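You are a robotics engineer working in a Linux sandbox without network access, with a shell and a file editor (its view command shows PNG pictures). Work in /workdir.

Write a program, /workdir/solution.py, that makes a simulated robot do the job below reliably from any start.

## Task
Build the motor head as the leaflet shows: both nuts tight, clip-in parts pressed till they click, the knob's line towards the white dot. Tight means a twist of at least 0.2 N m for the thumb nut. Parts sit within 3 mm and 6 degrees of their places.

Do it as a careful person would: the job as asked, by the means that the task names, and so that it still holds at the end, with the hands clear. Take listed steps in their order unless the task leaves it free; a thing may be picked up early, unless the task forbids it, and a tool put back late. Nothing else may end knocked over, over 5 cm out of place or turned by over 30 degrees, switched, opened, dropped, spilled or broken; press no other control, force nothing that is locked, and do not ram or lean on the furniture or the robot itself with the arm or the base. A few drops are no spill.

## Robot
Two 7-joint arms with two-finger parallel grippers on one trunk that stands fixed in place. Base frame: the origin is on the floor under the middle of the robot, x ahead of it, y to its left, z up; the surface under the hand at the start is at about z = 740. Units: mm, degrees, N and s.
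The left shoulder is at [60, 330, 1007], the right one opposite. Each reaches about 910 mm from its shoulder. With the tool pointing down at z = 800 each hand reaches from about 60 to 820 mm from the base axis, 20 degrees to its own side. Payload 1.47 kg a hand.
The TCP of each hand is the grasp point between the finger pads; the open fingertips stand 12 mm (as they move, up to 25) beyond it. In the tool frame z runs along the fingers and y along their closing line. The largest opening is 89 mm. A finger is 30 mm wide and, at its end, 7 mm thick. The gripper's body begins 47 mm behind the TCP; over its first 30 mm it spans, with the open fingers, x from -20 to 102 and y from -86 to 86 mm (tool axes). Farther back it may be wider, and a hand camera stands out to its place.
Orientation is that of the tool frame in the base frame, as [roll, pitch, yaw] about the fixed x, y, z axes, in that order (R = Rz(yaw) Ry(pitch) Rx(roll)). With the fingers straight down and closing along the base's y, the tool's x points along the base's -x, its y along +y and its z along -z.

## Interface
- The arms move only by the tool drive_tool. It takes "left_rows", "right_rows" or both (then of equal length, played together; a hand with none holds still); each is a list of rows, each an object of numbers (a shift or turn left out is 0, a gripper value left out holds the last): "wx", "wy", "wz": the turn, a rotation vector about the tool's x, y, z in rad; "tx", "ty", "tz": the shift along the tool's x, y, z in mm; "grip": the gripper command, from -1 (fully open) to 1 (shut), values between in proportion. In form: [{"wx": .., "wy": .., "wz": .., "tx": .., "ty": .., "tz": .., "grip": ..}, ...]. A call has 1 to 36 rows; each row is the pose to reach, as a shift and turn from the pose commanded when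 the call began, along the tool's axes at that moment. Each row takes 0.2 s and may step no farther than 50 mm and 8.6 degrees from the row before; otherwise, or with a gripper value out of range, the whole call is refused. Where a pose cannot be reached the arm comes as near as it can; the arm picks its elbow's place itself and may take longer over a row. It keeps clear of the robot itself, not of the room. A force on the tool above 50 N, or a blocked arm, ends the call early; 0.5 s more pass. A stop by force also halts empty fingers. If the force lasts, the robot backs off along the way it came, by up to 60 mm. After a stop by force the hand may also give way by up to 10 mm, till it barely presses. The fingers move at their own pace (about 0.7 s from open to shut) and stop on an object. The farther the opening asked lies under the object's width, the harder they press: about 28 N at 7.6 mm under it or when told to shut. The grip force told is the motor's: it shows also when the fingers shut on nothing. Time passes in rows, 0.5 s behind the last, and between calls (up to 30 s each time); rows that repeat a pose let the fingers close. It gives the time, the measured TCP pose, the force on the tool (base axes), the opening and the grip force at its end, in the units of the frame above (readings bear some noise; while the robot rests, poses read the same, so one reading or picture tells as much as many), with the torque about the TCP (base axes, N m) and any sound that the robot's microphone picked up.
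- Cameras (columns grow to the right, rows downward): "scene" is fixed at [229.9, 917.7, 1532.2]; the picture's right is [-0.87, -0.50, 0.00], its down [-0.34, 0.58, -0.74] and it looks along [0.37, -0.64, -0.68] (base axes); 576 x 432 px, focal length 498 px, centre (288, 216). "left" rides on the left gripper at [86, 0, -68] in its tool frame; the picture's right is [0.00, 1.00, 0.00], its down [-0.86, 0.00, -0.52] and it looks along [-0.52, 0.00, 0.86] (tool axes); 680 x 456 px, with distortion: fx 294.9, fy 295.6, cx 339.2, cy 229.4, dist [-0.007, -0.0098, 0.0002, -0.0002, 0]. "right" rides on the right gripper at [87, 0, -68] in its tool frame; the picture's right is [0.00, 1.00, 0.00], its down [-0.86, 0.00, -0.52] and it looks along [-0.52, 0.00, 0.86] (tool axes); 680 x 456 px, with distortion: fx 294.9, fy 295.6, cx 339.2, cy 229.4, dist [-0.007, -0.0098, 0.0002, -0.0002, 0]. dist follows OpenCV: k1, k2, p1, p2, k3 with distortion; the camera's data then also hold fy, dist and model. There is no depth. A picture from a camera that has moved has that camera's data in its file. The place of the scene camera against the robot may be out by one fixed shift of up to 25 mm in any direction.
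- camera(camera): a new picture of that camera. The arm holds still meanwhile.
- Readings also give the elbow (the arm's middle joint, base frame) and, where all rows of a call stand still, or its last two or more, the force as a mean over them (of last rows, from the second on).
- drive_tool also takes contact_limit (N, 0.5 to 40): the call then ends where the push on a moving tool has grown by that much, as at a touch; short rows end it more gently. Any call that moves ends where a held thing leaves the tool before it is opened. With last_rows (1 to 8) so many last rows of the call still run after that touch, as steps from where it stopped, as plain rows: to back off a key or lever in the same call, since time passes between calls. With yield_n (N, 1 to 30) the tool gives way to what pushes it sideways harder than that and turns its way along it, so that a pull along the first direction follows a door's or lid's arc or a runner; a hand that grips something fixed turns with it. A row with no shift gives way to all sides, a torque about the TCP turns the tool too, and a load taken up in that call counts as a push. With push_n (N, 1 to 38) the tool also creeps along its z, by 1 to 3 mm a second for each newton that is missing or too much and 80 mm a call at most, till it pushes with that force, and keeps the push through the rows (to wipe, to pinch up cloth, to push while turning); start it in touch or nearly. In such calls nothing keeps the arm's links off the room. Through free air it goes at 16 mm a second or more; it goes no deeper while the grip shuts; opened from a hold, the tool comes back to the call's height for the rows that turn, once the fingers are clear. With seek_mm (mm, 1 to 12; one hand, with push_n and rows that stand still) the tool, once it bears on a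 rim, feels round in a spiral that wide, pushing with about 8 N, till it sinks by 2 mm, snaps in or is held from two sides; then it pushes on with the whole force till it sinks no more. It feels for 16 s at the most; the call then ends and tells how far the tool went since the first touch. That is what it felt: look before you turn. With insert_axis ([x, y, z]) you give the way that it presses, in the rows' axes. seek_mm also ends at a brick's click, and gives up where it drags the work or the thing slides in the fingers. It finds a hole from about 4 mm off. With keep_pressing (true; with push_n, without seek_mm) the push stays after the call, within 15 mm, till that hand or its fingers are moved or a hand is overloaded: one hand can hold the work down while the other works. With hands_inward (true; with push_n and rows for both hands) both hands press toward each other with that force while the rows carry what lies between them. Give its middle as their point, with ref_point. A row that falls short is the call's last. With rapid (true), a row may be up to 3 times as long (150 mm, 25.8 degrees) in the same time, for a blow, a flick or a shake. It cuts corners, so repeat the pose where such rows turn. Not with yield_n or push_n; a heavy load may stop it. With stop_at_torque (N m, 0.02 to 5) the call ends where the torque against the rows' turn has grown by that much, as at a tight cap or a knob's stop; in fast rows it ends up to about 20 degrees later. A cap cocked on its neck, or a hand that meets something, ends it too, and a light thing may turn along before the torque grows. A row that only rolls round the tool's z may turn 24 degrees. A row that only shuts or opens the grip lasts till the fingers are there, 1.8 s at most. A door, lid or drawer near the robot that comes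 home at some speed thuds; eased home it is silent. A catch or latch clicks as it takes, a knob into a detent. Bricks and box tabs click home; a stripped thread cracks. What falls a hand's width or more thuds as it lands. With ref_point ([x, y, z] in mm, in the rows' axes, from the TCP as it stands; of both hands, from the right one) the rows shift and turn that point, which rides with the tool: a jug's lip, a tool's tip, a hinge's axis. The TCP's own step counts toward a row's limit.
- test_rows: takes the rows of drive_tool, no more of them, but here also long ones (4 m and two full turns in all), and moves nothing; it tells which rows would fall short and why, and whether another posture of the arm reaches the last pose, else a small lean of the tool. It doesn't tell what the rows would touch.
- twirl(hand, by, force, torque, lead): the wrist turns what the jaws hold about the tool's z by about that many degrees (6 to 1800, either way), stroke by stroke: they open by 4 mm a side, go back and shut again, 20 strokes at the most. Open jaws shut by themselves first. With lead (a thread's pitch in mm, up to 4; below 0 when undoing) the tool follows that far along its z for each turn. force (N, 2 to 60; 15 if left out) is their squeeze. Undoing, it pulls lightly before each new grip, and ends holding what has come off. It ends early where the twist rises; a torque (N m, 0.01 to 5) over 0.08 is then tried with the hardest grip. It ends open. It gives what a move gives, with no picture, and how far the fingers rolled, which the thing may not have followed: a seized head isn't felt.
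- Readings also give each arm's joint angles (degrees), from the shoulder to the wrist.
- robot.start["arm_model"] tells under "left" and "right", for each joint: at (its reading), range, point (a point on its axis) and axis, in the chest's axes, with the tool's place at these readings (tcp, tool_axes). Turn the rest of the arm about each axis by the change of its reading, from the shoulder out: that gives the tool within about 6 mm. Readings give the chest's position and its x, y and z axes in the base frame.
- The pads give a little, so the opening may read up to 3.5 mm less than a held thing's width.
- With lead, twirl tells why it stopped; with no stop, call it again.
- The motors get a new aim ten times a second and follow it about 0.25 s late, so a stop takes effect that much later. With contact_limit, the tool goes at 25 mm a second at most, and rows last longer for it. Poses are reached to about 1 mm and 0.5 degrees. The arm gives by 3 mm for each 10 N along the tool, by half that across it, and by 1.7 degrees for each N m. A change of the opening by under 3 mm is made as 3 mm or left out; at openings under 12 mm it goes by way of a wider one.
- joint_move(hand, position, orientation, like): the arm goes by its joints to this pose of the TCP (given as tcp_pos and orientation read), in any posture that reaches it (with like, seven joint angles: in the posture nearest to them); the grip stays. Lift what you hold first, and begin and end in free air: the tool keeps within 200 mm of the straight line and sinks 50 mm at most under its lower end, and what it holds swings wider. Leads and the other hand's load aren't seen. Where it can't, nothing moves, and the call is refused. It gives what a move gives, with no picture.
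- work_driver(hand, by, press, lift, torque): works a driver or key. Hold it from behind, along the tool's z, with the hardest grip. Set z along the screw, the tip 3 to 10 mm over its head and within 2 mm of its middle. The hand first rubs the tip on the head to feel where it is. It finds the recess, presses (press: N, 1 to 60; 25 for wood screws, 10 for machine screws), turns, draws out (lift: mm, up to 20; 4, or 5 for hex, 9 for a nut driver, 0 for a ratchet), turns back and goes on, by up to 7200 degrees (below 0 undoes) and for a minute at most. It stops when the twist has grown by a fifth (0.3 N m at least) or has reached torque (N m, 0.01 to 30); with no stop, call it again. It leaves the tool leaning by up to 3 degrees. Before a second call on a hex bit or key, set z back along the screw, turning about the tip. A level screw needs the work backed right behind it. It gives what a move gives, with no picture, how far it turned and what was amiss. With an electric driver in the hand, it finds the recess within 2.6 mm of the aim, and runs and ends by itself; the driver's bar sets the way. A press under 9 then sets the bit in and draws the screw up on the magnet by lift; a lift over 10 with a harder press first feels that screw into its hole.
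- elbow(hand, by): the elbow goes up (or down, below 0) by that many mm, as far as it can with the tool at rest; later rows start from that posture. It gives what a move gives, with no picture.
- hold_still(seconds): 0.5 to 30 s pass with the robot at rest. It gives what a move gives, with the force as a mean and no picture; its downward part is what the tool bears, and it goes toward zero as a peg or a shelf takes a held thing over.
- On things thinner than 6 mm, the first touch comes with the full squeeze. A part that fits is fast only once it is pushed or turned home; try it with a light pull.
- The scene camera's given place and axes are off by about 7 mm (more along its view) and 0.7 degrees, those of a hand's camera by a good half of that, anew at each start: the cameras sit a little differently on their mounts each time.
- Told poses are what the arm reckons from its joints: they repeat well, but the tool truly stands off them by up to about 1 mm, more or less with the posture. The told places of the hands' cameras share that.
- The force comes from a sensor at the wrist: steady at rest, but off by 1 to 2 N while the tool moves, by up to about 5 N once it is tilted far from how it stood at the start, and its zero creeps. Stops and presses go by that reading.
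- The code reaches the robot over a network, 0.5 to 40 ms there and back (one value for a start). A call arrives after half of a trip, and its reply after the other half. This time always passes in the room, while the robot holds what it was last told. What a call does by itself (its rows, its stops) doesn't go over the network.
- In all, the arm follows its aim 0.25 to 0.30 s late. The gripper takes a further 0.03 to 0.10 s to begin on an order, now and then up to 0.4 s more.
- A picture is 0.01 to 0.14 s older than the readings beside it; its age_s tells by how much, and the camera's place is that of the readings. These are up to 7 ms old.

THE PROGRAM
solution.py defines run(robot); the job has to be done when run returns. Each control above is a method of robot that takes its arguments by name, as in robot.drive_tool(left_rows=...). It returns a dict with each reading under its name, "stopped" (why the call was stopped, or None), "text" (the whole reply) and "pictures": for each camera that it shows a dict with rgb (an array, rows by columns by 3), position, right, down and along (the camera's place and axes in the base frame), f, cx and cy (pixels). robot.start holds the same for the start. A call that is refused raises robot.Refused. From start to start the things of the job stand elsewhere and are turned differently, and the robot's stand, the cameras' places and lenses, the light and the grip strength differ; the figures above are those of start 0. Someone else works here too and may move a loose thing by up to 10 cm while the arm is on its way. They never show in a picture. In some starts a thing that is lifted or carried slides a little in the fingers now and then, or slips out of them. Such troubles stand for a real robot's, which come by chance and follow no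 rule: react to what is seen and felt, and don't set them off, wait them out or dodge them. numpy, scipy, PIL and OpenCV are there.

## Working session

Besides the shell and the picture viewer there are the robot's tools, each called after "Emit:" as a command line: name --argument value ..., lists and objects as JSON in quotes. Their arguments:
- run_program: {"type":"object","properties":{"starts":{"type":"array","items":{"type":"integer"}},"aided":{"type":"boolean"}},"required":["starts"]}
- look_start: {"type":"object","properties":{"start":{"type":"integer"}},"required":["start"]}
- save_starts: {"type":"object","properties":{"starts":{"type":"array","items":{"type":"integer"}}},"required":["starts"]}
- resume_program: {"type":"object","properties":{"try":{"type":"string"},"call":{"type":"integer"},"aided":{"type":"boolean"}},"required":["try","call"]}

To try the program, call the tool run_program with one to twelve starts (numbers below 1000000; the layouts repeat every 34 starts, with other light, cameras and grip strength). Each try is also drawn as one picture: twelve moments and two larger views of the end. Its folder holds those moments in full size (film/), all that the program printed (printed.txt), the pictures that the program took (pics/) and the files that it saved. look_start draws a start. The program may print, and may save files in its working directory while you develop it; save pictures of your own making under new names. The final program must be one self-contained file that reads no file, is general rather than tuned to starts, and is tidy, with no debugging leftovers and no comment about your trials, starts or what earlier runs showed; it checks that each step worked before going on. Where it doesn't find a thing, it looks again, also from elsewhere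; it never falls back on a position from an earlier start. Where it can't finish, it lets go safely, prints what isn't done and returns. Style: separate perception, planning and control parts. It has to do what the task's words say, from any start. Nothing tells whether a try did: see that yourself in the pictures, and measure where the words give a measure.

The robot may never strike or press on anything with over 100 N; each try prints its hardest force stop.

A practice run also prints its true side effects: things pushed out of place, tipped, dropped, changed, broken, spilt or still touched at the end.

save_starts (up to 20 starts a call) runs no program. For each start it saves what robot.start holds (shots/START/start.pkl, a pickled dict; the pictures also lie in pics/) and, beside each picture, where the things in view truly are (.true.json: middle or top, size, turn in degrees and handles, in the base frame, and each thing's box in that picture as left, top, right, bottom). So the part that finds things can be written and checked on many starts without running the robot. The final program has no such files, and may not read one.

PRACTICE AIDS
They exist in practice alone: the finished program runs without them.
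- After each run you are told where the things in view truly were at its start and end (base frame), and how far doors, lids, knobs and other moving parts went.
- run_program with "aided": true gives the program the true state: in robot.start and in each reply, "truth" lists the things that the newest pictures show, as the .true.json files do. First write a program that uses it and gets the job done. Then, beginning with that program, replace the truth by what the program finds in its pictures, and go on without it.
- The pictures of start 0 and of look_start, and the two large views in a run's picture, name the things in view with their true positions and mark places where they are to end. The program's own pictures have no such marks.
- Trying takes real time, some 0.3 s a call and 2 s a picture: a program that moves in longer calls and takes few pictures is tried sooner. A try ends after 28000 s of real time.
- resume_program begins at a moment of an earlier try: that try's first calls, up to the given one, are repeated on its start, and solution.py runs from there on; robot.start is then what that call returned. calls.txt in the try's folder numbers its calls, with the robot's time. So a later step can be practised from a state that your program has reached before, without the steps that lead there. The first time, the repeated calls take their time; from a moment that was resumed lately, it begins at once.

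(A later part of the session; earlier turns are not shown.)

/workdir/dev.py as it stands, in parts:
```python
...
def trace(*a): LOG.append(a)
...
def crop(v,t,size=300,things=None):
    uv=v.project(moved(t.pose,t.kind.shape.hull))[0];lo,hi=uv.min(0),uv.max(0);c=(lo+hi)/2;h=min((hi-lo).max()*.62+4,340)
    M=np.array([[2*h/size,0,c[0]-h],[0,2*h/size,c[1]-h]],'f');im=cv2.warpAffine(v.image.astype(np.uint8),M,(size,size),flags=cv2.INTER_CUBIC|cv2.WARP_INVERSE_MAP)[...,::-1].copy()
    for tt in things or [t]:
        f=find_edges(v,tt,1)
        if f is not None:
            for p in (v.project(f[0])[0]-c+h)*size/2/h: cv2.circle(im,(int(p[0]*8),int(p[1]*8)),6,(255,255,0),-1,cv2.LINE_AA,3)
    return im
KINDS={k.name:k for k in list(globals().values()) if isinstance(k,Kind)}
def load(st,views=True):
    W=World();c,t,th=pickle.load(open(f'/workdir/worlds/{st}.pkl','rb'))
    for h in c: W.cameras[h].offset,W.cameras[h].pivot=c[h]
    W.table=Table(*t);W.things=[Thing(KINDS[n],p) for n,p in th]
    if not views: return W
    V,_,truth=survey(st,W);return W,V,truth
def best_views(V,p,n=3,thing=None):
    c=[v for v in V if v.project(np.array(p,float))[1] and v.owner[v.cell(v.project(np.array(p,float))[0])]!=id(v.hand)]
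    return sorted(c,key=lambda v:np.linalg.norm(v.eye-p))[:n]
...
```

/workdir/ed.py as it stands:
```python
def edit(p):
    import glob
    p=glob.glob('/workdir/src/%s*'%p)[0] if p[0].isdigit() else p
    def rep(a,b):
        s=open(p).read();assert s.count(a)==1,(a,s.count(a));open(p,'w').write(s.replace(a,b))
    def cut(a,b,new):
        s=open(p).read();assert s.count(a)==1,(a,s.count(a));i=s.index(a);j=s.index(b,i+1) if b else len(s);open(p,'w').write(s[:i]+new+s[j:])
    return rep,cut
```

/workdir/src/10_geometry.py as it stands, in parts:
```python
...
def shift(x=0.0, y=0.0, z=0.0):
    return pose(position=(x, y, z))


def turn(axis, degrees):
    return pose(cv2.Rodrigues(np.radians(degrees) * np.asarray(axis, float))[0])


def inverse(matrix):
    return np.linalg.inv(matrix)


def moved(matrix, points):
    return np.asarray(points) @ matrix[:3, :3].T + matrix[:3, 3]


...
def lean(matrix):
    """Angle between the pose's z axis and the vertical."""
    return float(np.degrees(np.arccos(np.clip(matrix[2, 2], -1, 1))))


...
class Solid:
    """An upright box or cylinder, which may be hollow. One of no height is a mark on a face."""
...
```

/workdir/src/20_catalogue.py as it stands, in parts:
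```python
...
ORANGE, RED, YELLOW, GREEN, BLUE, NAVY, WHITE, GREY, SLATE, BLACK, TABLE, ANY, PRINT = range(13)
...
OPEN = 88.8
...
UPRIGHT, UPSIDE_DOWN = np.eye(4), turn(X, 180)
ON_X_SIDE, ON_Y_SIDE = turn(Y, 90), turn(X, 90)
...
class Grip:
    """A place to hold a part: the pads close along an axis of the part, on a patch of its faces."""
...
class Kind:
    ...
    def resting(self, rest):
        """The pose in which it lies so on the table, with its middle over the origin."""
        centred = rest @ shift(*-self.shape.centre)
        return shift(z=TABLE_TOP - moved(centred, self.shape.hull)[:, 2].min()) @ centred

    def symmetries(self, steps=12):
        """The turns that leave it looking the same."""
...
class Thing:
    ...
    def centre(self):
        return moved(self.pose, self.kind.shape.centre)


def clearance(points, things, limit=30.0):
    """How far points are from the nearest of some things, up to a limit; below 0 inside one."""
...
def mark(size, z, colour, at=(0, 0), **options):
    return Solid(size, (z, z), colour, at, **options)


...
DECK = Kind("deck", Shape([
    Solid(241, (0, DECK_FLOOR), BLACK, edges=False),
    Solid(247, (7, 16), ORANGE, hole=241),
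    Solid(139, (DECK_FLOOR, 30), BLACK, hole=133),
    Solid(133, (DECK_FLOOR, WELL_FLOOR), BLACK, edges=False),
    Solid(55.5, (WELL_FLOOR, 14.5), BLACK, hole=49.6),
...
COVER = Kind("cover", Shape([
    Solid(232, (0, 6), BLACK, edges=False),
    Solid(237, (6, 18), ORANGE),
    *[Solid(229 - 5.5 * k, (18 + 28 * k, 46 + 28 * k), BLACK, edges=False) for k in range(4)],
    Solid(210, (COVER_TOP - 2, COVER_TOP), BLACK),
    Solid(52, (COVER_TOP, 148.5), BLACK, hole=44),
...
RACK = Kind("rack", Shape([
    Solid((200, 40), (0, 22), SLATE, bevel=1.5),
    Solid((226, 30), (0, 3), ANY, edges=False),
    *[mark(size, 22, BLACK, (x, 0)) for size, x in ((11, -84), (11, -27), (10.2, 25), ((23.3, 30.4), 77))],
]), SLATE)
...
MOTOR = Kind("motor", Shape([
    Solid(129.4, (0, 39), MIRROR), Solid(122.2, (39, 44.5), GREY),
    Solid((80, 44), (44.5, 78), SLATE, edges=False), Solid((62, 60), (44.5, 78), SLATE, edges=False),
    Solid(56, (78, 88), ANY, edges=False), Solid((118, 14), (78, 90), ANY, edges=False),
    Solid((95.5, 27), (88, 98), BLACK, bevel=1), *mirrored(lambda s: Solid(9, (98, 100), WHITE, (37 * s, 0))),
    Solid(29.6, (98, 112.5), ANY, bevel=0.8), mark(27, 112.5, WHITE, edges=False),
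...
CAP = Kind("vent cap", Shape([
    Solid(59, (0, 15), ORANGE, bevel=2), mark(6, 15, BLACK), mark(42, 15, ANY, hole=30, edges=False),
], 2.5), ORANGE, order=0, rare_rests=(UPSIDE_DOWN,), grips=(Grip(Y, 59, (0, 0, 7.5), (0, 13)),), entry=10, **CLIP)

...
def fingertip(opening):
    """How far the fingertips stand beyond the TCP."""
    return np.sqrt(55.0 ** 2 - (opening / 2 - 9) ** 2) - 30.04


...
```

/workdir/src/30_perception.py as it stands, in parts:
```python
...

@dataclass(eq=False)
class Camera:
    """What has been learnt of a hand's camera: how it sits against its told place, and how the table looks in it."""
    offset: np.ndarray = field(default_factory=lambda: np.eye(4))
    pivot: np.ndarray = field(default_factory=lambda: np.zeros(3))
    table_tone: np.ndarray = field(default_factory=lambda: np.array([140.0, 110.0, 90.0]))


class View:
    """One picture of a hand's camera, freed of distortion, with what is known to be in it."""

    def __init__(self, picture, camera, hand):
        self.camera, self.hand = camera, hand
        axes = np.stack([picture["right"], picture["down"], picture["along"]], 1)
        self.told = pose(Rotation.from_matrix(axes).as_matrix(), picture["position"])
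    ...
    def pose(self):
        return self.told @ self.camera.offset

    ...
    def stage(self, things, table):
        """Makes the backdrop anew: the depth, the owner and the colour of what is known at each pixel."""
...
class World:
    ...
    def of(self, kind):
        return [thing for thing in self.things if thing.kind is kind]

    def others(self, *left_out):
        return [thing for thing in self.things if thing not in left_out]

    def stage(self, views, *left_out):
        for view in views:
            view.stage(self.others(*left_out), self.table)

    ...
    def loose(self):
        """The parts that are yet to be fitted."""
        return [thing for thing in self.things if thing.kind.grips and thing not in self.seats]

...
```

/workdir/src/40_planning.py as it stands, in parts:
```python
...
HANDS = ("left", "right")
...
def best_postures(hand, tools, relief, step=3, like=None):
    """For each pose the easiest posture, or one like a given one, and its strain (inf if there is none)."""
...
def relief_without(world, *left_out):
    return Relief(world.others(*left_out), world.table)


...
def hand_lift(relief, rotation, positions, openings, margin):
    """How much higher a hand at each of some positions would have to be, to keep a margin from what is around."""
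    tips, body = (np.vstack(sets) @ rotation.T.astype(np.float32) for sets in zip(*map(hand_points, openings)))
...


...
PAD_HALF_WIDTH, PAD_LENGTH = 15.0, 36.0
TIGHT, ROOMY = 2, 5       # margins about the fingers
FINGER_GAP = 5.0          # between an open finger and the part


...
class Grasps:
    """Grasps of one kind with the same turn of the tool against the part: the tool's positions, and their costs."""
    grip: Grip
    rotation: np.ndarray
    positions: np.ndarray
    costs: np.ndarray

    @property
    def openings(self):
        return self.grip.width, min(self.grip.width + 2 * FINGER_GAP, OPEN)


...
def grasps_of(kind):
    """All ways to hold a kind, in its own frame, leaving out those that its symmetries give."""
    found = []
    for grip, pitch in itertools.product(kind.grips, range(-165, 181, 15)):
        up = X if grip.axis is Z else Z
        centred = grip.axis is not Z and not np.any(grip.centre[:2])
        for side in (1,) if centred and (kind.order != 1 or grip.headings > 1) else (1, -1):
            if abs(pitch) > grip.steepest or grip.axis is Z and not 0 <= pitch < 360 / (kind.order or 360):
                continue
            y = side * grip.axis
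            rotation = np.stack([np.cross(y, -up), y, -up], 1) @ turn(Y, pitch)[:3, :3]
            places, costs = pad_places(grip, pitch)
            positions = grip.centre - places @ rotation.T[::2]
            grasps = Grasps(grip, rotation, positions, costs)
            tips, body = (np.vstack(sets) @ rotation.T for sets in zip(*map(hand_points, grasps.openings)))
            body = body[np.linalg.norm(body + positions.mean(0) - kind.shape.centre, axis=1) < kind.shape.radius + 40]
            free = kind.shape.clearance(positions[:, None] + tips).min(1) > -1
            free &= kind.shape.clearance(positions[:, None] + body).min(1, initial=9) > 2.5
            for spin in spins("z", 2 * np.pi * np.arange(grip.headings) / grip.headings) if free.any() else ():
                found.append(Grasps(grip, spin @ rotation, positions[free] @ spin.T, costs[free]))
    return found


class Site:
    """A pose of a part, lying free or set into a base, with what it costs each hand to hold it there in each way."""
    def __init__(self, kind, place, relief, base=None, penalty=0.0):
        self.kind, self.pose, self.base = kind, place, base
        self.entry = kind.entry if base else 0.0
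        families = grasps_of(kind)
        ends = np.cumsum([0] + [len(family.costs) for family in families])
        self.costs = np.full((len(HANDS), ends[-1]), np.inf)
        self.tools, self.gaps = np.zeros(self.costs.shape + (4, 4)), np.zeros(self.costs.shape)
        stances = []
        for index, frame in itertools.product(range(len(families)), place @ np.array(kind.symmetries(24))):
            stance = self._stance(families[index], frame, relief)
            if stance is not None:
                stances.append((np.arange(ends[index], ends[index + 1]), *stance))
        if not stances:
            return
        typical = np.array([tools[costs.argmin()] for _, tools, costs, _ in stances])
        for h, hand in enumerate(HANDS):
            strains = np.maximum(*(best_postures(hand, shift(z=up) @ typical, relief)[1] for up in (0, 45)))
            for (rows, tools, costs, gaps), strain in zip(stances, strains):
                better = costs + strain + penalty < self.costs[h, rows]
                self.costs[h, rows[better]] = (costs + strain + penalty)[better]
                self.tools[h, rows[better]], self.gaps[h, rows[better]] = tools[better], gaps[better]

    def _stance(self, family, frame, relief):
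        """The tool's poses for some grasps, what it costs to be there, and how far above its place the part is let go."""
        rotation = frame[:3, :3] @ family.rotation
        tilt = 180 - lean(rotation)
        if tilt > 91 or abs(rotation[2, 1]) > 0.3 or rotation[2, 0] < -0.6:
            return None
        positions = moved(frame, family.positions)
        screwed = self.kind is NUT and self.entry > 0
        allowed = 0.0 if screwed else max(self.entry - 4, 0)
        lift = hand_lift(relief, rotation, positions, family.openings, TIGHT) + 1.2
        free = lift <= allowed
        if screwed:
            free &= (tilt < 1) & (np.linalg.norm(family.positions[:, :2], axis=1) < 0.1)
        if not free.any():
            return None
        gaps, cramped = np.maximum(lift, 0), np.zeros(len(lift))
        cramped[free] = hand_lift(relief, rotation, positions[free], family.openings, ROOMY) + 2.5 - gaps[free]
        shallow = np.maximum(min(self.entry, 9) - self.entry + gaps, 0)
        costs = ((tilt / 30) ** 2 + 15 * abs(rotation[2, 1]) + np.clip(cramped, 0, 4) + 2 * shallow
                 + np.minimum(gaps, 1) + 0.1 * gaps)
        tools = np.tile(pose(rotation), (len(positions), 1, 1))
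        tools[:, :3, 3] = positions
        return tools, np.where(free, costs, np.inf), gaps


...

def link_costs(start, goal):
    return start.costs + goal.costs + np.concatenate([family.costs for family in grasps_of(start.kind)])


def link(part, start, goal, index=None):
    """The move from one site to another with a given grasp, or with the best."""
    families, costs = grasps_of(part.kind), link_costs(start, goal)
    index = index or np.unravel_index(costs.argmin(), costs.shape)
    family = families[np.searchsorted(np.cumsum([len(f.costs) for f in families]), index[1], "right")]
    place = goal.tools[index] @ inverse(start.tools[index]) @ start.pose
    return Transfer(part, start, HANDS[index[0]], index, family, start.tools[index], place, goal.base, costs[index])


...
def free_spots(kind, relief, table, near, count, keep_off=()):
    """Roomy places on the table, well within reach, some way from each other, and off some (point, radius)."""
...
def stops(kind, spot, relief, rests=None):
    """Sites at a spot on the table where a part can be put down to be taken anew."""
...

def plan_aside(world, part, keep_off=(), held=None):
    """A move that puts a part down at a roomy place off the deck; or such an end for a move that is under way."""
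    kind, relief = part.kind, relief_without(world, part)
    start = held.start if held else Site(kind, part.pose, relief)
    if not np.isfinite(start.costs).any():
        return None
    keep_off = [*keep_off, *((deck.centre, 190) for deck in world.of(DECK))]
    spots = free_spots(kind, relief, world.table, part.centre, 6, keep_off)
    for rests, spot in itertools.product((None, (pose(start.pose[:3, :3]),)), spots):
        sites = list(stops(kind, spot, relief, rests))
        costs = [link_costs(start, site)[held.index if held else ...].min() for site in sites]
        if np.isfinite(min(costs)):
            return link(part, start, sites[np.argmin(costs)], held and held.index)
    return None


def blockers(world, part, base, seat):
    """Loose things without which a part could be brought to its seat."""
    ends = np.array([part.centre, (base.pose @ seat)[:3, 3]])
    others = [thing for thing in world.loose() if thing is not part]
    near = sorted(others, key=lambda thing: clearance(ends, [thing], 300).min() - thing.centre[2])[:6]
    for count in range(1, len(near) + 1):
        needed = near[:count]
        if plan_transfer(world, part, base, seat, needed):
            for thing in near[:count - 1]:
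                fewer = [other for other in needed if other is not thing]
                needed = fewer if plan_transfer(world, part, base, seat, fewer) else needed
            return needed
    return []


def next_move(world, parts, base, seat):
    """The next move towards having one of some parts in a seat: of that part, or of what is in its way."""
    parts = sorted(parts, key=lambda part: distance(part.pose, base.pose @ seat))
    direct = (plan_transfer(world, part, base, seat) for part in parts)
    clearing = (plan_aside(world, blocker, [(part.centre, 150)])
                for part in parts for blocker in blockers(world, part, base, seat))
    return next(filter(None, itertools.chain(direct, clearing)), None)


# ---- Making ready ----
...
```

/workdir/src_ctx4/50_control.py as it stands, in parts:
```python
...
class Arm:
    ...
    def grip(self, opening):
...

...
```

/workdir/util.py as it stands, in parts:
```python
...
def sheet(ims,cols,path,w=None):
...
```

```bash
cd /workdir && cat dev.py && cat /tmp/p1.txt /tmp/p2.txt | tail -n +1 | cut -c1-250
```

```text
"""dev: loads src modules + helpers"""
import os;os.environ['OMP_NUM_THREADS']='1';os.environ['OPENBLAS_NUM_THREADS']='1'
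import glob,pickle,time,sys
LOG=[]
def trace(*a): LOG.append(a)
for _f in sorted(glob.glob('/workdir/src/*.py')): exec(compile(open(_f).read(),_f,'exec'))
from util import sheet
cv2.setNumThreads(1)
np.set_printoptions(precision=2,suppress=True,linewidth=170)
NAMES={'head deck':DECK,'motor gasket':GASKET,'built motor':MOTOR,'motor mount':MOUNT,'exhaust filter':FILTER,'head cover':COVER,'air filter pad':PAD,'silencer block':SILENCER,'cord post':POST,'speed board':BOARD,'round capacitor':CAPACITOR,'square relay':RELAY,'thumb nut':NUT,'red rocker':ROCKER,'pilot lens':LAMP,'speed knob':KNOB}
def survey(start,W=None):
    mounts=(W or World()).cameras;V=[]
    for f in sorted(glob.glob(f'/workdir/runs/01[234]_start{start}/s??.pkl')):
        p=pickle.load(open(f,'rb'));V.append(View(p,mounts[p['hand']],Thing(hand_kind(round(p['width'])),pose(p['tool'][1],p['tool'][0]))))
    return V,mounts,p['truth']
def overlay(v,things,s=1.5,hand=False):
    im=cv2.resize(v.image.astype(np.uint8)[...,::-1],None,fx=s,fy=s,interpolation=cv2.INTER_CUBIC)
    for t in list(things)+([v.hand] if hand else []):
        f=find_edges(v,t,1)
        if f is None: continue
        for p in (v.project(f[0])[0]+.5)*s-.5: cv2.circle(im,(int(p[0]*8),int(p[1]*8)),5,(255,255,0),-1,cv2.LINE_AA,3)
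    return im
def crop(v,t,size=300,things=None):
    uv=v.project(moved(t.pose,t.kind.shape.hull))[0];lo,hi=uv.min(0),uv.max(0);c=(lo+hi)/2;h=min((hi-lo).max()*.62+4,340)
    M=np.array([[2*h/size,0,c[0]-h],[0,2*h/size,c[1]-h]],'f');im=cv2.warpAffine(v.image.astype(np.uint8),M,(size,size),flags=cv2.INTER_CUBIC|cv2.WARP_INVERSE_MAP)[...,::-1].copy()
    for tt in things or [t]:
        f=find_edges(v,tt,1)
        if f is not None:
            for p in (v.project(f[0])[0]-c+h)*size/2/h: cv2.circle(im,(int(p[0]*8),int(p[1]*8)),6,(255,255,0),-1,cv2.LINE_AA,3)
    return im
KINDS={k.name:k for k in list(globals().values()) if isinstance(k,Kind)}
def load(st,views=True):
    W=World();c,t,th=pickle.load(open(f'/workdir/worlds/{st}.pkl','rb'))
    for h in c: W.cameras[h].offset,W.cameras[h].pivot=c[h]
    W.table=Table(*t);W.things=[Thing(KINDS[n],p) for n,p in th]
    if not views: return W
    V,_,truth=survey(st,W);return W,V,truth
def best_views(V,p,n=3,thing=None):
    c=[v for v in V if v.project(np.array(p,float))[1] and v.owner[v.cell(v.project(np.array(p,float))[0])]!=id(v.hand)]
    return sorted(c,key=lambda v:np.linalg.norm(v.eye-p))[:n]
def restore(d):
    W=World()
    for h,c in d['cams'].items(): W.cameras[h].offset,W.cameras[h].pivot,W.cameras[h].table_tone=c
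    if d['table']: W.table=Table(*d['table'])
    for n,p,s in d['things']:
        W.things.append(Thing(KINDS[n],p))
        if s is not None: W.seats[W.things[-1]]=s
    return W
def rundir(r): return sorted(glob.glob('/workdir/runs/'+r+'*'))[0]
def shot(r,n,W=None):
    d=pickle.load(open(rundir(r)+'/c%04d.pkl'%n,'rb'));W=W or restore(d['world']);p=dict(d['pic']);p['rgb']=cv2.imdecode(p['rgb'],1)
    return W,View(p,W.cameras[d['hand']],Thing(hand_kind(d['opening']),d['tool'])),d
def step(r,n): return restore(pickle.load(open(rundir(r)+'/step%02d.pkl'%n,'rb')))
def first_views(r,W):
    return [shot(r,int(f[-8:-4]),W)[1] for f in sorted(glob.glob(rundir(r)+'/c0*.pkl'))[:13]]
34 43s RESCUE cord post FAIL; post FAIL 7s; lens l30(0>90 w14) 4s
35 50s DRAG [-38.  17.] FAIL; board r5(15>15 w68) l9(30>60 w68) l0(0>0 w68) 4s; lens r39(0>90 w14 RACK) l13(30>30 w14) 15s
36 79s relay r4(15>15 w22) r9(60>30 w22) l4(15>15 w22) 11s; lens l5(0>0 w14) r22(0>90 w14) 19s; handle r24(60>30 w20) 1s
37 64s RESCUE cord post FAIL; post FAIL 8s; lens l46(0>90 w14 RACK) l7(0>0 w14) 17s
38 50s capacitor l26(60>30 w22) 2s; lens l32(0>90 w14) 4s
39 44s lens l25(0>90 w14) 4s
40 76s RESCUE cord post FAIL; post FAIL 7s; board l24(60>30 w68) 2s; capacitor silencerl0(0>0 w22) l3(0>0 w22) l18(15>75 w22) 8s; gasket r22(30>30 w20) 2s; lens r7(0>0 w14) r21(0>90 w14) 21s
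51 57s RESCUE pilot lens FAIL; lens FAIL 6s; handle r33(60>30 w20) 2s
52 54s handle l23(60>30 w20) 2s
53 93s post l25(10>10 w45) l5(35>45 w25) 19s; relay l2(0>0 w22) l22(60>30 w22) 3s; lens l8(0>0 w14) r21(0>90 w14) 21s
54 65s RESCUE cord post FAIL; post FAIL 8s; lens handlel0(0>0 w26) r23(0>90 w14) 10s
55 62s DRAG [-37.  10.] ; post l25(15>75 w25) 6s; lens r5(0>0 w14) r22(0>90 w14) 20s
56 48s 
```

```bash
cd /workdir && cat > t_why.py <<'E'
from dev import *
def why(st,name):
    W=load(st,False);rack=W.of(RACK)[0];deck=W.of(DECK)[0]
    for p in W.of(KINDS[name]):
        L=inverse(rack.pose)@p.pose
        print(st,name,'centre',p.centre,'in rack',moved(inverse(rack.pose),p.centre),'axis',L[:3,2],'in deck',moved(inverse(deck.pose),p.centre), 'axis',(inverse(deck.pose)@p.pose)[:3,2])
        rel=relief_without(W,p);s=Site(p.kind,p.pose,rel);print('  finite',np.isfinite(s.costs).sum())
        if np.isfinite(s.costs).any(): continue
        for fam in grasps_of(p.kind):
            best=(99,)
            for frame in p.pose@np.array(p.kind.symmetries(24)):
                R=frame[:3,:3]@fam.rotation;tilt=180-lean(R)
                if tilt>91 or abs(R[2,1])>.3 or R[2,0]<-.6: continue
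                lift=hand_lift(rel,R,moved(frame,fam.positions),fam.openings,TIGHT)+1.2
                best=min(best,(round(float(lift.min()),1),round(tilt)))
            if best[0]<25: print('   w',fam.grip.width,best,end=';')
        print()
        print('  near',[(t.kind.name,round(clearance(moved(p.pose,p.kind.shape.points),[t],60).min())) for t in W.others(p) if clearance(moved(p.pose,p.kind.shape.points),[t],60).min()<40])
name=sys.argv[1]
for st in sys.argv[2:]: why(int(st),name)
E
./py t_why.py "cord post" 34 37 40 54 53; ./py t_why.py "pilot lens" 51
```

```text
34 cord post centre [532.01 409.82 749.44] in rack [-229.38  101.6     9.44] axis [0.23 0.96 0.17] in deck [-229.45  -74.3     9.44] axis [0.23 0.96 0.17]
  finite 345
34 cord post centre [394.69 159.33 749.44] in rack [ 21.28 -35.41   9.44] axis [ 0.94 -0.3   0.17] in deck [  21.24 -211.27    9.44] axis [ 0.94 -0.3   0.17]
  finite 0
   w 25 (10.3, 29);   w 25 (9.8, 18);   w 25 (8.9, 15);   w 25 (8.5, 24);   w 25 (9.2, 37);   w 25 (10.6, 51);   w 25 (10.7, 66);   w 25 (9.2, 37);   w 25 (8.5, 24);   w 25 (8.9, 15);   w 25 (9.8, 18);   w 25 (10.3, 29);   w 25 (9.3, 43);   w 25 (9.3, 57);   w 45 (6.5, 75);   w 45 (16.7, 31);
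  near [('rack', 4)]
37 cord post centre [479.14 384.04 749.44] in rack [-204.26   49.22    9.44] axis [ 0.98 -0.05  0.17] in deck [171.89 162.21   9.44] axis [-0.98  0.07  0.17]
  finite 376
37 cord post centre [393.85 231.76 749.44] in rack [-51.95 -36.02   9.44] axis [ 0.89 -0.42  0.17] in deck [ 21.32 250.48   9.44] axis [-0.88  0.43  0.17]
  finite 0
   w 25 (9.0, 29);   w 25 (8.5, 18);   w 25 (7.4, 15);   w 25 (5.7, 24);   w 25 (6.7, 37);   w 25 (10.1, 51);   w 25 (9.7, 66);   w 25 (24.0, 80);   w 25 (6.7, 37);   w 25 (5.7, 24);   w 25 (7.4, 15);   w 25 (8.5, 18);   w 25 (9.0, 29);   w 25 (8.9, 43);   w 25 (8.8, 57);   w 25 (10.4, 71);   w 45 (17.1, 75);   w 45 (18.7, 31);
  near [('rack', 2)]
40 cord post centre [552.28 -19.02 749.44] in rack [199.1  121.72   9.44] axis [0.62 0.76 0.17] in deck [243.15 -80.11   9.44] axis [0.6  0.78 0.17]
  finite 462
40 cord post centre [394.79 244.21 749.44] in rack [-64.38 -35.34   9.44] axis [ 0.97 -0.18  0.17] in deck [ -16.13 -244.02    9.44] axis [ 0.97 -0.16  0.17]
  finite 0
   w 25 (10.8, 29);   w 25 (10.3, 18);   w 25 (10.0, 15);   w 25 (10.2, 24);   w 25 (11.0, 37);   w 25 (11.9, 51);   w 25 (11.2, 66);   w 25 (11.0, 37);   w 25 (10.2, 24);   w 25 (10.0, 15);   w 25 (10.3, 18);   w 25 (10.8, 29);   w 25 (11.0, 43);   w 25 (10.8, 57);   w 25 (10.8, 71);   w 45 (3.8, 18);   w 45 (3.8, 18);
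  near [('rack', 6), ('thumb nut', 24)]
54 cord post centre [392.31  71.71 749.44] in rack [158.21 -38.39   9.44] axis [ 0.12 -0.98  0.17] in deck [ 158.36 -214.19    9.44] axis [ 0.12 -0.98  0.17]
  finite 682
54 cord post centre [462.06 206.78 749.44] in rack [23.06 31.21  9.44] axis [0.98 0.06 0.17] in deck [  23.25 -144.52    9.44] axis [0.98 0.06 0.17]
  finite 0
   w 25 (12.1, 29);   w 25 (11.6, 18);   w 25 (13.1, 15);   w 25 (11.6, 24);   w 25 (12.3, 37);   w 25 (13.2, 51);   w 25 (14.4, 66);   w 25 (12.3, 37);   w 25 (11.6, 24);   w 25 (13.1, 15);   w 25 (11.6, 18);   w 25 (12.1, 29);   w 25 (12.3, 43);   w 25 (12.2, 57);   w 45 (14.8, 31);   w 45 (12.7, 46);
  near [('deck', 13), ('rack', 0)]
53 cord post centre [427.4  480.86 749.44] in rack [-299.75   -1.84    9.44] axis [-0.85  0.49  0.17] in deck [-308.99 -171.53    9.44] axis [-0.82  0.54  0.17]
  finite 195
53 cord post centre [397.08 252.02 749.44] in rack [-70.95 -32.45   9.44] axis [ 0.98 -0.08  0.17] in deck [ -82.32 -215.24    9.44] axis [ 0.98 -0.13  0.17]
  finite 12
51 pilot lens centre [514.47 209.41 747.  ] in rack [21.59 34.    7.  ] axis [-0.86 -0.5   0.  ] in deck [  21.58 -141.91    7.  ] axis [-0.86 -0.5   0.  ]
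  finite 0
   w 14 (17.8, 33);   w 14 (16.4, 21);   w 14 (18.3, 15);   w 14 (18.5, 21);   w 14 (18.1, 33);   w 14 (18.2, 47);   w 14 (18.7, 61);   w 14 (18.1, 33);   w 14 (18.5, 21);   w 14 (18.3, 15);   w 14 (16.4, 21);   w 14 (17.8, 33);   w 14 (17.7, 47);   w 14 (21.7, 61);   w 22.3 (15.1, 45);   w 22.3 (15.6, 30);
  near [('deck', 12), ('rack', 2)]
```

```bash
cd /workdir && cat > /tmp/e.py <<'E'
from ed import edit
rep,cut=edit('40')
rep("""    across = np.arange(0, PAD_HALF_WIDTH + span[0], 2 * step) if pitch % 180 else np.array([0.0, 8.0])
""","""    across = np.arange(0, PAD_HALF_WIDTH + span[0], 2 * step) if pitch % 180 or grip.axis is Z else np.array([0.0, 8.0])
""")
E
./py /tmp/e.py; ./py t_why.py "cord post" 34 37 40 54 53 | grep -v "^ *near"; cat /tmp/p1.txt /tmp/p2.txt | grep -E "FAIL|LOOP|NOPRESS|DRAG" | cut -c1-200
```

```text
34 cord post centre [532.01 409.82 749.44] in rack [-229.38  101.6     9.44] axis [0.23 0.96 0.17] in deck [-229.45  -74.3     9.44] axis [0.23 0.96 0.17]
  finite 372
34 cord post centre [394.69 159.33 749.44] in rack [ 21.28 -35.41   9.44] axis [ 0.94 -0.3   0.17] in deck [  21.24 -211.27    9.44] axis [ 0.94 -0.3   0.17]
  finite 0
   w 25 (10.3, 29);   w 25 (9.8, 18);   w 25 (8.9, 15);   w 25 (8.5, 24);   w 25 (9.2, 37);   w 25 (10.6, 51);   w 25 (10.7, 66);   w 25 (9.2, 37);   w 25 (8.5, 24);   w 25 (8.9, 15);   w 25 (9.8, 18);   w 25 (10.3, 29);   w 25 (9.3, 43);   w 25 (9.3, 57);   w 45 (4.8, 18);   w 45 (4.8, 18);
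37 cord post centre [479.14 384.04 749.44] in rack [-204.26   49.22    9.44] axis [ 0.98 -0.05  0.17] in deck [171.89 162.21   9.44] axis [-0.98  0.07  0.17]
  finite 412
37 cord post centre [393.85 231.76 749.44] in rack [-51.95 -36.02   9.44] axis [ 0.89 -0.42  0.17] in deck [ 21.32 250.48   9.44] axis [-0.88  0.43  0.17]
  finite 0
   w 25 (9.0, 29);   w 25 (8.5, 18);   w 25 (7.4, 15);   w 25 (5.7, 24);   w 25 (6.7, 37);   w 25 (10.1, 51);   w 25 (9.7, 66);   w 25 (24.0, 80);   w 25 (6.7, 37);   w 25 (5.7, 24);   w 25 (7.4, 15);   w 25 (8.5, 18);   w 25 (9.0, 29);   w 25 (8.9, 43);   w 25 (8.8, 57);   w 25 (10.4, 71);   w 45 (15.7, 75);   w 45 (18.2, 31);
40 cord post centre [552.28 -19.02 749.44] in rack [199.1  121.72   9.44] axis [0.62 0.76 0.17] in deck [243.15 -80.11   9.44] axis [0.6  0.78 0.17]
  finite 534
40 cord post centre [394.79 244.21 749.44] in rack [-64.38 -35.34   9.44] axis [ 0.97 -0.18  0.17] in deck [ -16.13 -244.02    9.44] axis [ 0.97 -0.16  0.17]
  finite 24
54 cord post centre [392.31  71.71 749.44] in rack [158.21 -38.39   9.44] axis [ 0.12 -0.98  0.17] in deck [ 158.36 -214.19    9.44] axis [ 0.12 -0.98  0.17]
  finite 754
54 cord post centre [462.06 206.78 749.44] in rack [23.06 31.21  9.44] axis [0.98 0.06 0.17] in deck [  23.25 -144.52    9.44] axis [0.98 0.06 0.17]
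  finite 0
   w 25 (12.1, 29);   w 25 (11.6, 18);   w 25 (13.1, 15);   w 25 (11.6, 24);   w 25 (12.3, 37);   w 25 (13.2, 51);   w 25 (14.4, 66);   w 25 (12.3, 37);   w 25 (11.6, 24);   w 25 (13.1, 15);   w 25 (11.6, 18);   w 25 (12.1, 29);   w 25 (12.3, 43);   w 25 (12.2, 57);   w 45 (7.3, 18);   w 45 (7.3, 18);
53 cord post centre [427.4  480.86 749.44] in rack [-299.75   -1.84    9.44] axis [-0.85  0.49  0.17] in deck [-308.99 -171.53    9.44] axis [-0.82  0.54  0.17]
  finite 221
53 cord post centre [397.08 252.02 749.44] in rack [-70.95 -32.45   9.44] axis [ 0.98 -0.08  0.17] in deck [ -82.32 -215.24    9.44] axis [ 0.98 -0.13  0.17]
  finite 24
34 43s RESCUE cord post FAIL; post FAIL 7s; lens l30(0>90 w14) 4s
35 50s DRAG [-38.  17.] FAIL; board r5(15>15 w68) l9(30>60 w68) l0(0>0 w68) 4s; lens r39(0>90 w14 RACK) l13(30>30 w14) 15s
37 64s RESCUE cord post FAIL; post FAIL 8s; lens l46(0>90 w14 RACK) l7(0>0 w14) 17s
40 76s RESCUE cord post FAIL; post FAIL 7s; board l24(60>30 w68) 2s; capacitor silencerl0(0>0 w22) l3(0>0 w22) l18(15>75 w22) 8s; gasket r22(30>30 w20) 2s; lens r7(0>0 w14) r21(0>90 w14) 21s
51 57s RESCUE pilot lens FAIL; lens FAIL 6s; handle r33(60>30 w20) 2s
54 65s RESCUE cord post FAIL; post FAIL 8s; lens handlel0(0>0 w26) r23(0>90 w14) 10s
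55 62s DRAG [-37.  10.] ; post l25(15>75 w25) 6s; lens r5(0>0 w14) r22(0>90 w14) 20s
57 75s RESCUE cord post FAIL; post FAIL 8s; lens l8(15>15 w14) r22(0>90 w14) 20s; cap FAIL 15s
```

```bash
cd /workdir && ./py t_why.py "vent cap" 57; ./py - <<'E'
from dev import *
W=load(57,False)
for t in W.things: print(t.kind.name,t.centre.round(),round(lean(t.pose)),end='; ')
E
sleep 400; cat /tmp/p1.txt /tmp/p2.txt | grep -vE "^(3[4-9]|40|5[1-7]) "| cut -c1-250
```

```text
57 vent cap centre [446.31 719.33 747.5 ] in rack [-439.15   15.71    7.5 ] axis [-0.  0. -1.] in deck [-401.52 -197.76    7.5 ] axis [-0.  0. -1.]
  finite 138
leaflet [916. 230. 871.] 60; leaflet's foot [931. 227. 743.] 0; cover [713. 676. 814.] 0; deck [644. 318. 818.] 0; rack [430. 280. 751.] 0; gasket [ 695. -134.  745.] 0; handle [ 563. -110.  753.] 90; exhaust filter [890. -94. 770.] 0; motor [702.  27. 796.] 0; speed board [580.  77. 768.] 0; silencer [ 600. -259.  773.] 0; silencer [ 402. -147.  773.] 0; vent cap [446. 719. 748.] 180; air filter pad [458. 567. 748.] 0; motor mount [508. 116. 748.] 0; relay [ 482. -133.  751.] 90; capacitor [431.  85. 751.] 90; cord post [482. 426. 749.] 80; cord post [461. 354. 749.] 80; thumb nut [412. -27. 749.] 0; thumb nut [406. 424. 749.] 0; knob [524. 630. 749.] 0; rocker [481. 214. 752.] 0; pilot lens [383. 308. 747.] 90; 41 60s post l21(10>10 w45) l5(35>45 w25) 19s; lens l28(0>90 w14) 4s; handle l25(60>30 w20) 1s
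42 40s relay l23(60>30 w22) 2s; lens l25(0>90 w14) 4s; handle r24(60>30 w20) 1s
43 77s post r18(10>10 w45) l6(20>60 w25) 19s; lens r12(0>0 w22) r22(0>90 w14) 20s
44 61s RESCUE cord post FAIL; post l24(18>10 w45) l6(35>45 w25) 20s; post FAIL 8s; lens l29(0>90 w14) 4s
45 43s handle l23(60>30 w20) 1s
46 48s board r9(0>0 w56) l20(60>30 w68) l0(0>0 w68) 11s; lens l26(0>90 w14) 4s; handle r24(30>60 w20) 1s
47 101s post l22(10>10 w45) r18(10>10 w45) l6(35>45 w25) 33s; board silencerl0(0>0 w22) r16(15>15 w68) r16(30>60 w68) l1(15>15 w68) 20s; relay r27(30>60 w22) 2s; lens l11(0>0 w14) r22(0>90 w14) 19s
48 42s DRAG [-10.   1.] ; lens r22(0>90 w14) 4s
49 43s lens handlel12(0>0 w20) r22(0>90 w14) 11s
50 62s board r15(15>15 w68) l14(30>60 w68) l0(0>0 w68) 9s; lens r8(0>0 w22) r22(0>90 w14) 20s
58 57s lens r10(15>0 w22) r22(0>90 w14) 19s
59 59s capacitor l24(15>75 w22) 2s; lens r8(0>0 w22) r21(0>90 w14) 20s; handle l23(60>30 w20) 1s
60 58s post r21(10>10 w45) r6(20>60 w25) 20s; lens r22(0>90 w14) 4s; handle l24(60>30 w20) 1s
61 46s DRAG [-21.   6.] ; relay r25(30>60 w22) 2s; lens r28(0>90 w14) 4s; handle r24(30>60 w20) 1s
62 57s DRAG [-38.   4.] ; lens l10(0>0 w22) r21(0>90 w14) 19s; handle l24(60>30 w20) 1s
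63 41s lens r26(0>90 w14) 4s; handle l24(60>30 w20) 1s
64 48s board silencerl0(0>0 w22) l3(0>0 w68) l15(60>30 w68) 8s; capacitor l23(15>75 w22) 2s; relay r23(60>30 w22) 2s; lens l25(0>90 w14) 4s
65 50s RESCUE pilot lens l9(0>0 w14); lens l27(0>90 w14) 4s; handle r24(60>30 w20) 1s
66 55s DRAG [-33.  12.] ; board handlel30(45>45 w20) l7(15>15 w68) l15(60>30 w68) 5s; gasket r26(30>30 w20) 2s; lens l5(0>0 w14) l22(0>90 w14) 21s; handle l23(45>45 w20) 1s
67 46s lens l22(0>90 w14) 4s
```

```bash
cd /workdir && ./py - <<'E'
from dev import *
import collections
c=collections.Counter()
for st in range(34,68):
    W=load(st,False)
    for t in W.loose(): c[t.kind.name,int(round(lean(t.pose)/5)*5)]+=1
print(sorted(c.items()))
print(glob.glob('runs/01[234]_start57')+glob.glob('runs/01[234]_start45'))
ims=[]
for st in (57,45):
    W,V,truth=load(st);t=W.of(CAP)[0];W.stage(V)
    for v in best_views(V,t.centre,3): ims.append(crop(v,t,300))
cv2.imwrite('v/a.png',np.hstack(ims))
E
```

```text
[(('air filter pad', 0), 34), (('capacitor', 0), 3), (('capacitor', 90), 31), (('cord post', 0), 9), (('cord post', 80), 57), (('cord post', 100), 1), (('cord post', 115), 1), (('cover', 0), 34), (('exhaust filter', 0), 34), (('gasket', 0), 34), (('handle', 0), 19), (('handle', 90), 15), (('knob', 0), 32), (('knob', 5), 2), (('motor', 0), 34), (('motor mount', 0), 34), (('pilot lens', 90), 34), (('relay', 0), 1), (('relay', 90), 33), (('rocker', 0), 33), (('rocker', 80), 1), (('silencer', 0), 68), (('speed board', 0), 7), (('speed board', 90), 27), (('thumb nut', 0), 68), (('vent cap', 0), 33), (('vent cap', 180), 1)]
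['runs/014_start57', 'runs/012_start45']
```

View /workdir/v/a.png

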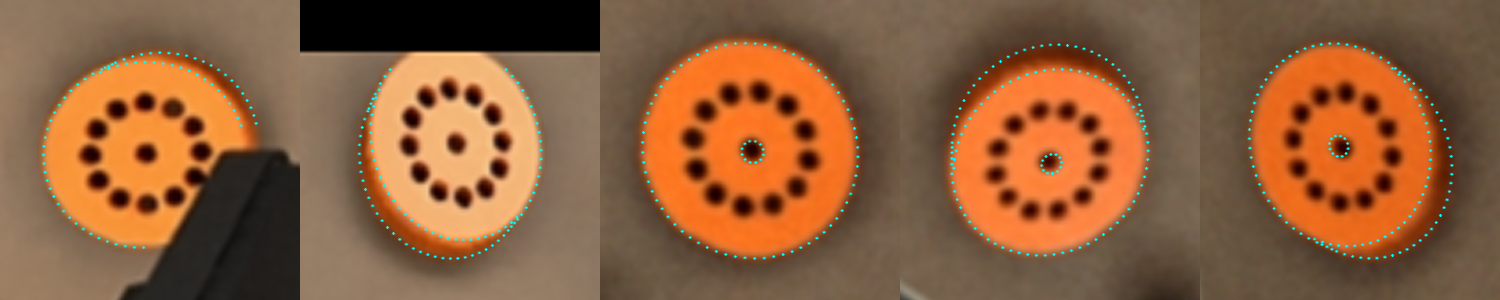

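```bash
cd /workdir && grep -h -o ".\{60\}left the tool.\{60\}" -r runs/*/log.txt runs/*/printed.txt runs/*/calls.txt 2>/dev/null | head -3; cat > /tmp/e.py <<'E'
from ed import edit
rep,cut=edit('20')
rep("""    Solid(59, (0, 15), ORANGE, bevel=2), mark(6, 15, BLACK), mark(42, 15, ANY, hole=30, edges=False),
], 2.5), ORANGE, order=0, rare_rests=(UPSIDE_DOWN,), grips=""","""    Solid(59, (0, 15), ORANGE, hole=52, bevel=2), Solid(53, (10.5, 15), ORANGE, edges=False),
    mark(6, 15, BLACK), mark(42, 15, ANY, hole=30, edges=False),
], 2.5), ORANGE, order=0, rare_rests=(UPSIDE_DOWN, ON_X_SIDE),
    grips=""")
rep,cut=edit('40')
rep("""        typical = np.array([tools[costs.argmin()] for _, tools, costs, _ in stances])
        for h, hand in enumerate(HANDS):
            strains = np.maximum(*(best_postures(hand, shift(z=up) @ typical, relief)[1] for up in (0, 45)))
            for (rows, tools, costs, gaps), strain in zip(stances, strains):
                better = costs + strain + penalty < self.costs[h, rows]
                self.costs[h, rows[better]] = (costs + strain + penalty)[better]
                self.tools[h, rows[better]], self.gaps[h, rows[better]] = tools[better], gaps[better]
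""","""        typical = np.array([tools[costs.argmin()] for _, tools, costs in stances])
        headroom = 165 if base and kind in (MOTOR, COVER) else 45
        for h, hand in enumerate(HANDS):
            strains = np.maximum(*(best_postures(hand, shift(z=up) @ typical, relief)[1] for up in (0, headroom)))
            for (rows, tools, costs), strain in zip(stances, strains):
                better = costs + strain + penalty < self.costs[h, rows]
                self.costs[h, rows[better]] = (costs + strain + penalty)[better]
                self.tools[h, rows[better]] = tools[better]
""")
rep("""        self.tools, self.gaps = np.zeros(self.costs.shape + (4, 4)), np.zeros(self.costs.shape)
        stances = []
""","""        self.tools, stances = np.zeros(self.costs.shape + (4, 4)), []
""")
rep('''"""The tool's poses for some grasps, what it costs to be there, and how far above its place the part is let go."""''',
    '''"""The tool's poses for some grasps and their costs. A part may be let go a gap above a seat that it has entered."""''')
rep("return tools, np.where(free, costs, np.inf), gaps","return tools, np.where(free, costs, np.inf)")
cut("@dataclass(eq=False)\nclass Transfer:","def link_costs",'''@dataclass(eq=False)
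class Transfer:
    """One move of a part by one hand."""
    part: Thing
    hand: str
    grip: Grip
    take: np.ndarray      # the tool's pose at the part
    place: np.ndarray     # the part's pose at its goal
    base: Thing = None    # what it is set into there
    start: Site = None
    index: tuple = None   # of the hand and the grasp in the sites' tables


''')
rep("""    return Transfer(part, start, HANDS[index[0]], index, family, start.tools[index], place, goal.base, costs[index])""",
"""    trace("link", costs[index])
    return Transfer(part, HANDS[index[0]], family.grip, start.tools[index], place, goal.base, start, index)""")
rep("""    costs: np.ndarray

    @property
    def openings(self):
        return self.grip.width, min(self.grip.width + 2 * FINGER_GAP, OPEN)
""","""    costs: np.ndarray
""")
rep("FINGER_GAP = 5.0          # between an open finger and the part\n","")
rep("""            grasps = Grasps(grip, rotation, positions, costs)
            tips, body = (np.vstack(sets) @ rotation.T for sets in zip(*map(hand_points, grasps.openings)))""",
"""            tips, body = (np.vstack(sets) @ rotation.T for sets in zip(*map(hand_points, grip.openings)))""")
rep("positions, family.openings, TIGHT)","positions, family.grip.openings, TIGHT)")
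rep("positions[free], family.openings, ROOMY)","positions[free], family.grip.openings, ROOMY)")
cut("def plan_aside(","def blockers",'''def plan_aside(world, part, keep_off=(), held=None):
    """A move that puts a part down at a roomy place off the deck; or such an end for a move that is under way."""
    kind, relief = part.kind, relief_without(world, part)
    spots = free_spots(kind, relief, world.table, part.centre, 6, [*keep_off, *((d.centre, 190) for d in world.of(DECK))])
    start = held.start if held else Site(kind, part.pose, relief)
    if start is None or not np.isfinite(start.costs).any():
        pinch = held or plan_pinch(part, relief)
        return pinch and carried_level(pinch, spots, relief)
    for rests, spot in itertools.product((None, (pose(start.pose[:3, :3]),)), spots):
        sites = list(stops(kind, spot, relief, rests))
        costs = [link_costs(start, site)[held.index if held else ...].min() for site in sites]
        if np.isfinite(min(costs)):
            return link(part, start, sites[np.argmin(costs)], held and held.index)
    return None


def plan_pinch(part, relief):
    """A rough grasp from above on what sticks out farthest, for a part that lies too close to a wall for a proper one."""
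    surface, options = moved(part.pose, np.r_[part.kind.shape.points, part.kind.shape.hull]), []
    for angle in np.arange(0, 360, 3):
        rotation = (turn(Z, angle) @ turn(X, 180))[:3, :3]
        local = surface @ rotation
        width = np.ptp(local[:, 1])
        ends = np.array([local[np.abs(local[:, 1] - end(local[:, 1])) < 1.5].mean(0) for end in (np.min, np.max)])
        skew = np.linalg.norm(ends[1, ::2] - ends[0, ::2]) / width
        if width > 70 or skew > 0.35:
            continue
        grip, slack = Grip(Y, round(width), None, None), PAD_HALF_WIDTH - np.ptp(ends[:, 0]) / 2
        for aside, depth in itertools.product(np.arange(-12, 12.1, 1.5), (3, 4.5, 6)):
            position = rotation @ (ends[:, 0].mean() + aside, ends[:, 1].mean(), ends[:, 2].max() + depth - fingertip(width))
            if slack - abs(aside) > 2.5 and hand_lift(relief, rotation, position, grip.openings, TIGHT) < -1.2:
                cramped = sum(hand_lift(relief, rotation, position, grip.openings, m) > -1.2 for m in (3, 4))
                options.append((15 * skew - min(slack - abs(aside), 7) - depth + 2 * cramped, pose(rotation, position), grip))
    if not options:
        return None
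    costs, tools, grips = zip(*options)
    totals = np.array([costs + best_postures(hand, np.array(tools), relief)[1] for hand in HANDS])
    h, k = np.unravel_index(totals.argmin(), totals.shape)
    return Transfer(part, HANDS[h], grips[k], tools[k], part.pose) if np.isfinite(totals[h, k]) else None


def carried_level(transfer, spots, relief):
    """A move that ends with its part set down at one of some spots as it lay before; None if none will do."""
    shape, lying = transfer.part.kind.shape, transfer.place
    grasp = inverse(transfer.part.pose) @ transfer.take if lying is transfer.part.pose else transfer.index
    for spot in spots:
        places = [shift(*spot[:2]) @ turn(Z, angle) @ transfer.part.kind.resting(pose(lying[:3, :3]))
                  for angle in range(0, 360, 30)]
    return None


''')
E
echo
```

```text
(no output)
```

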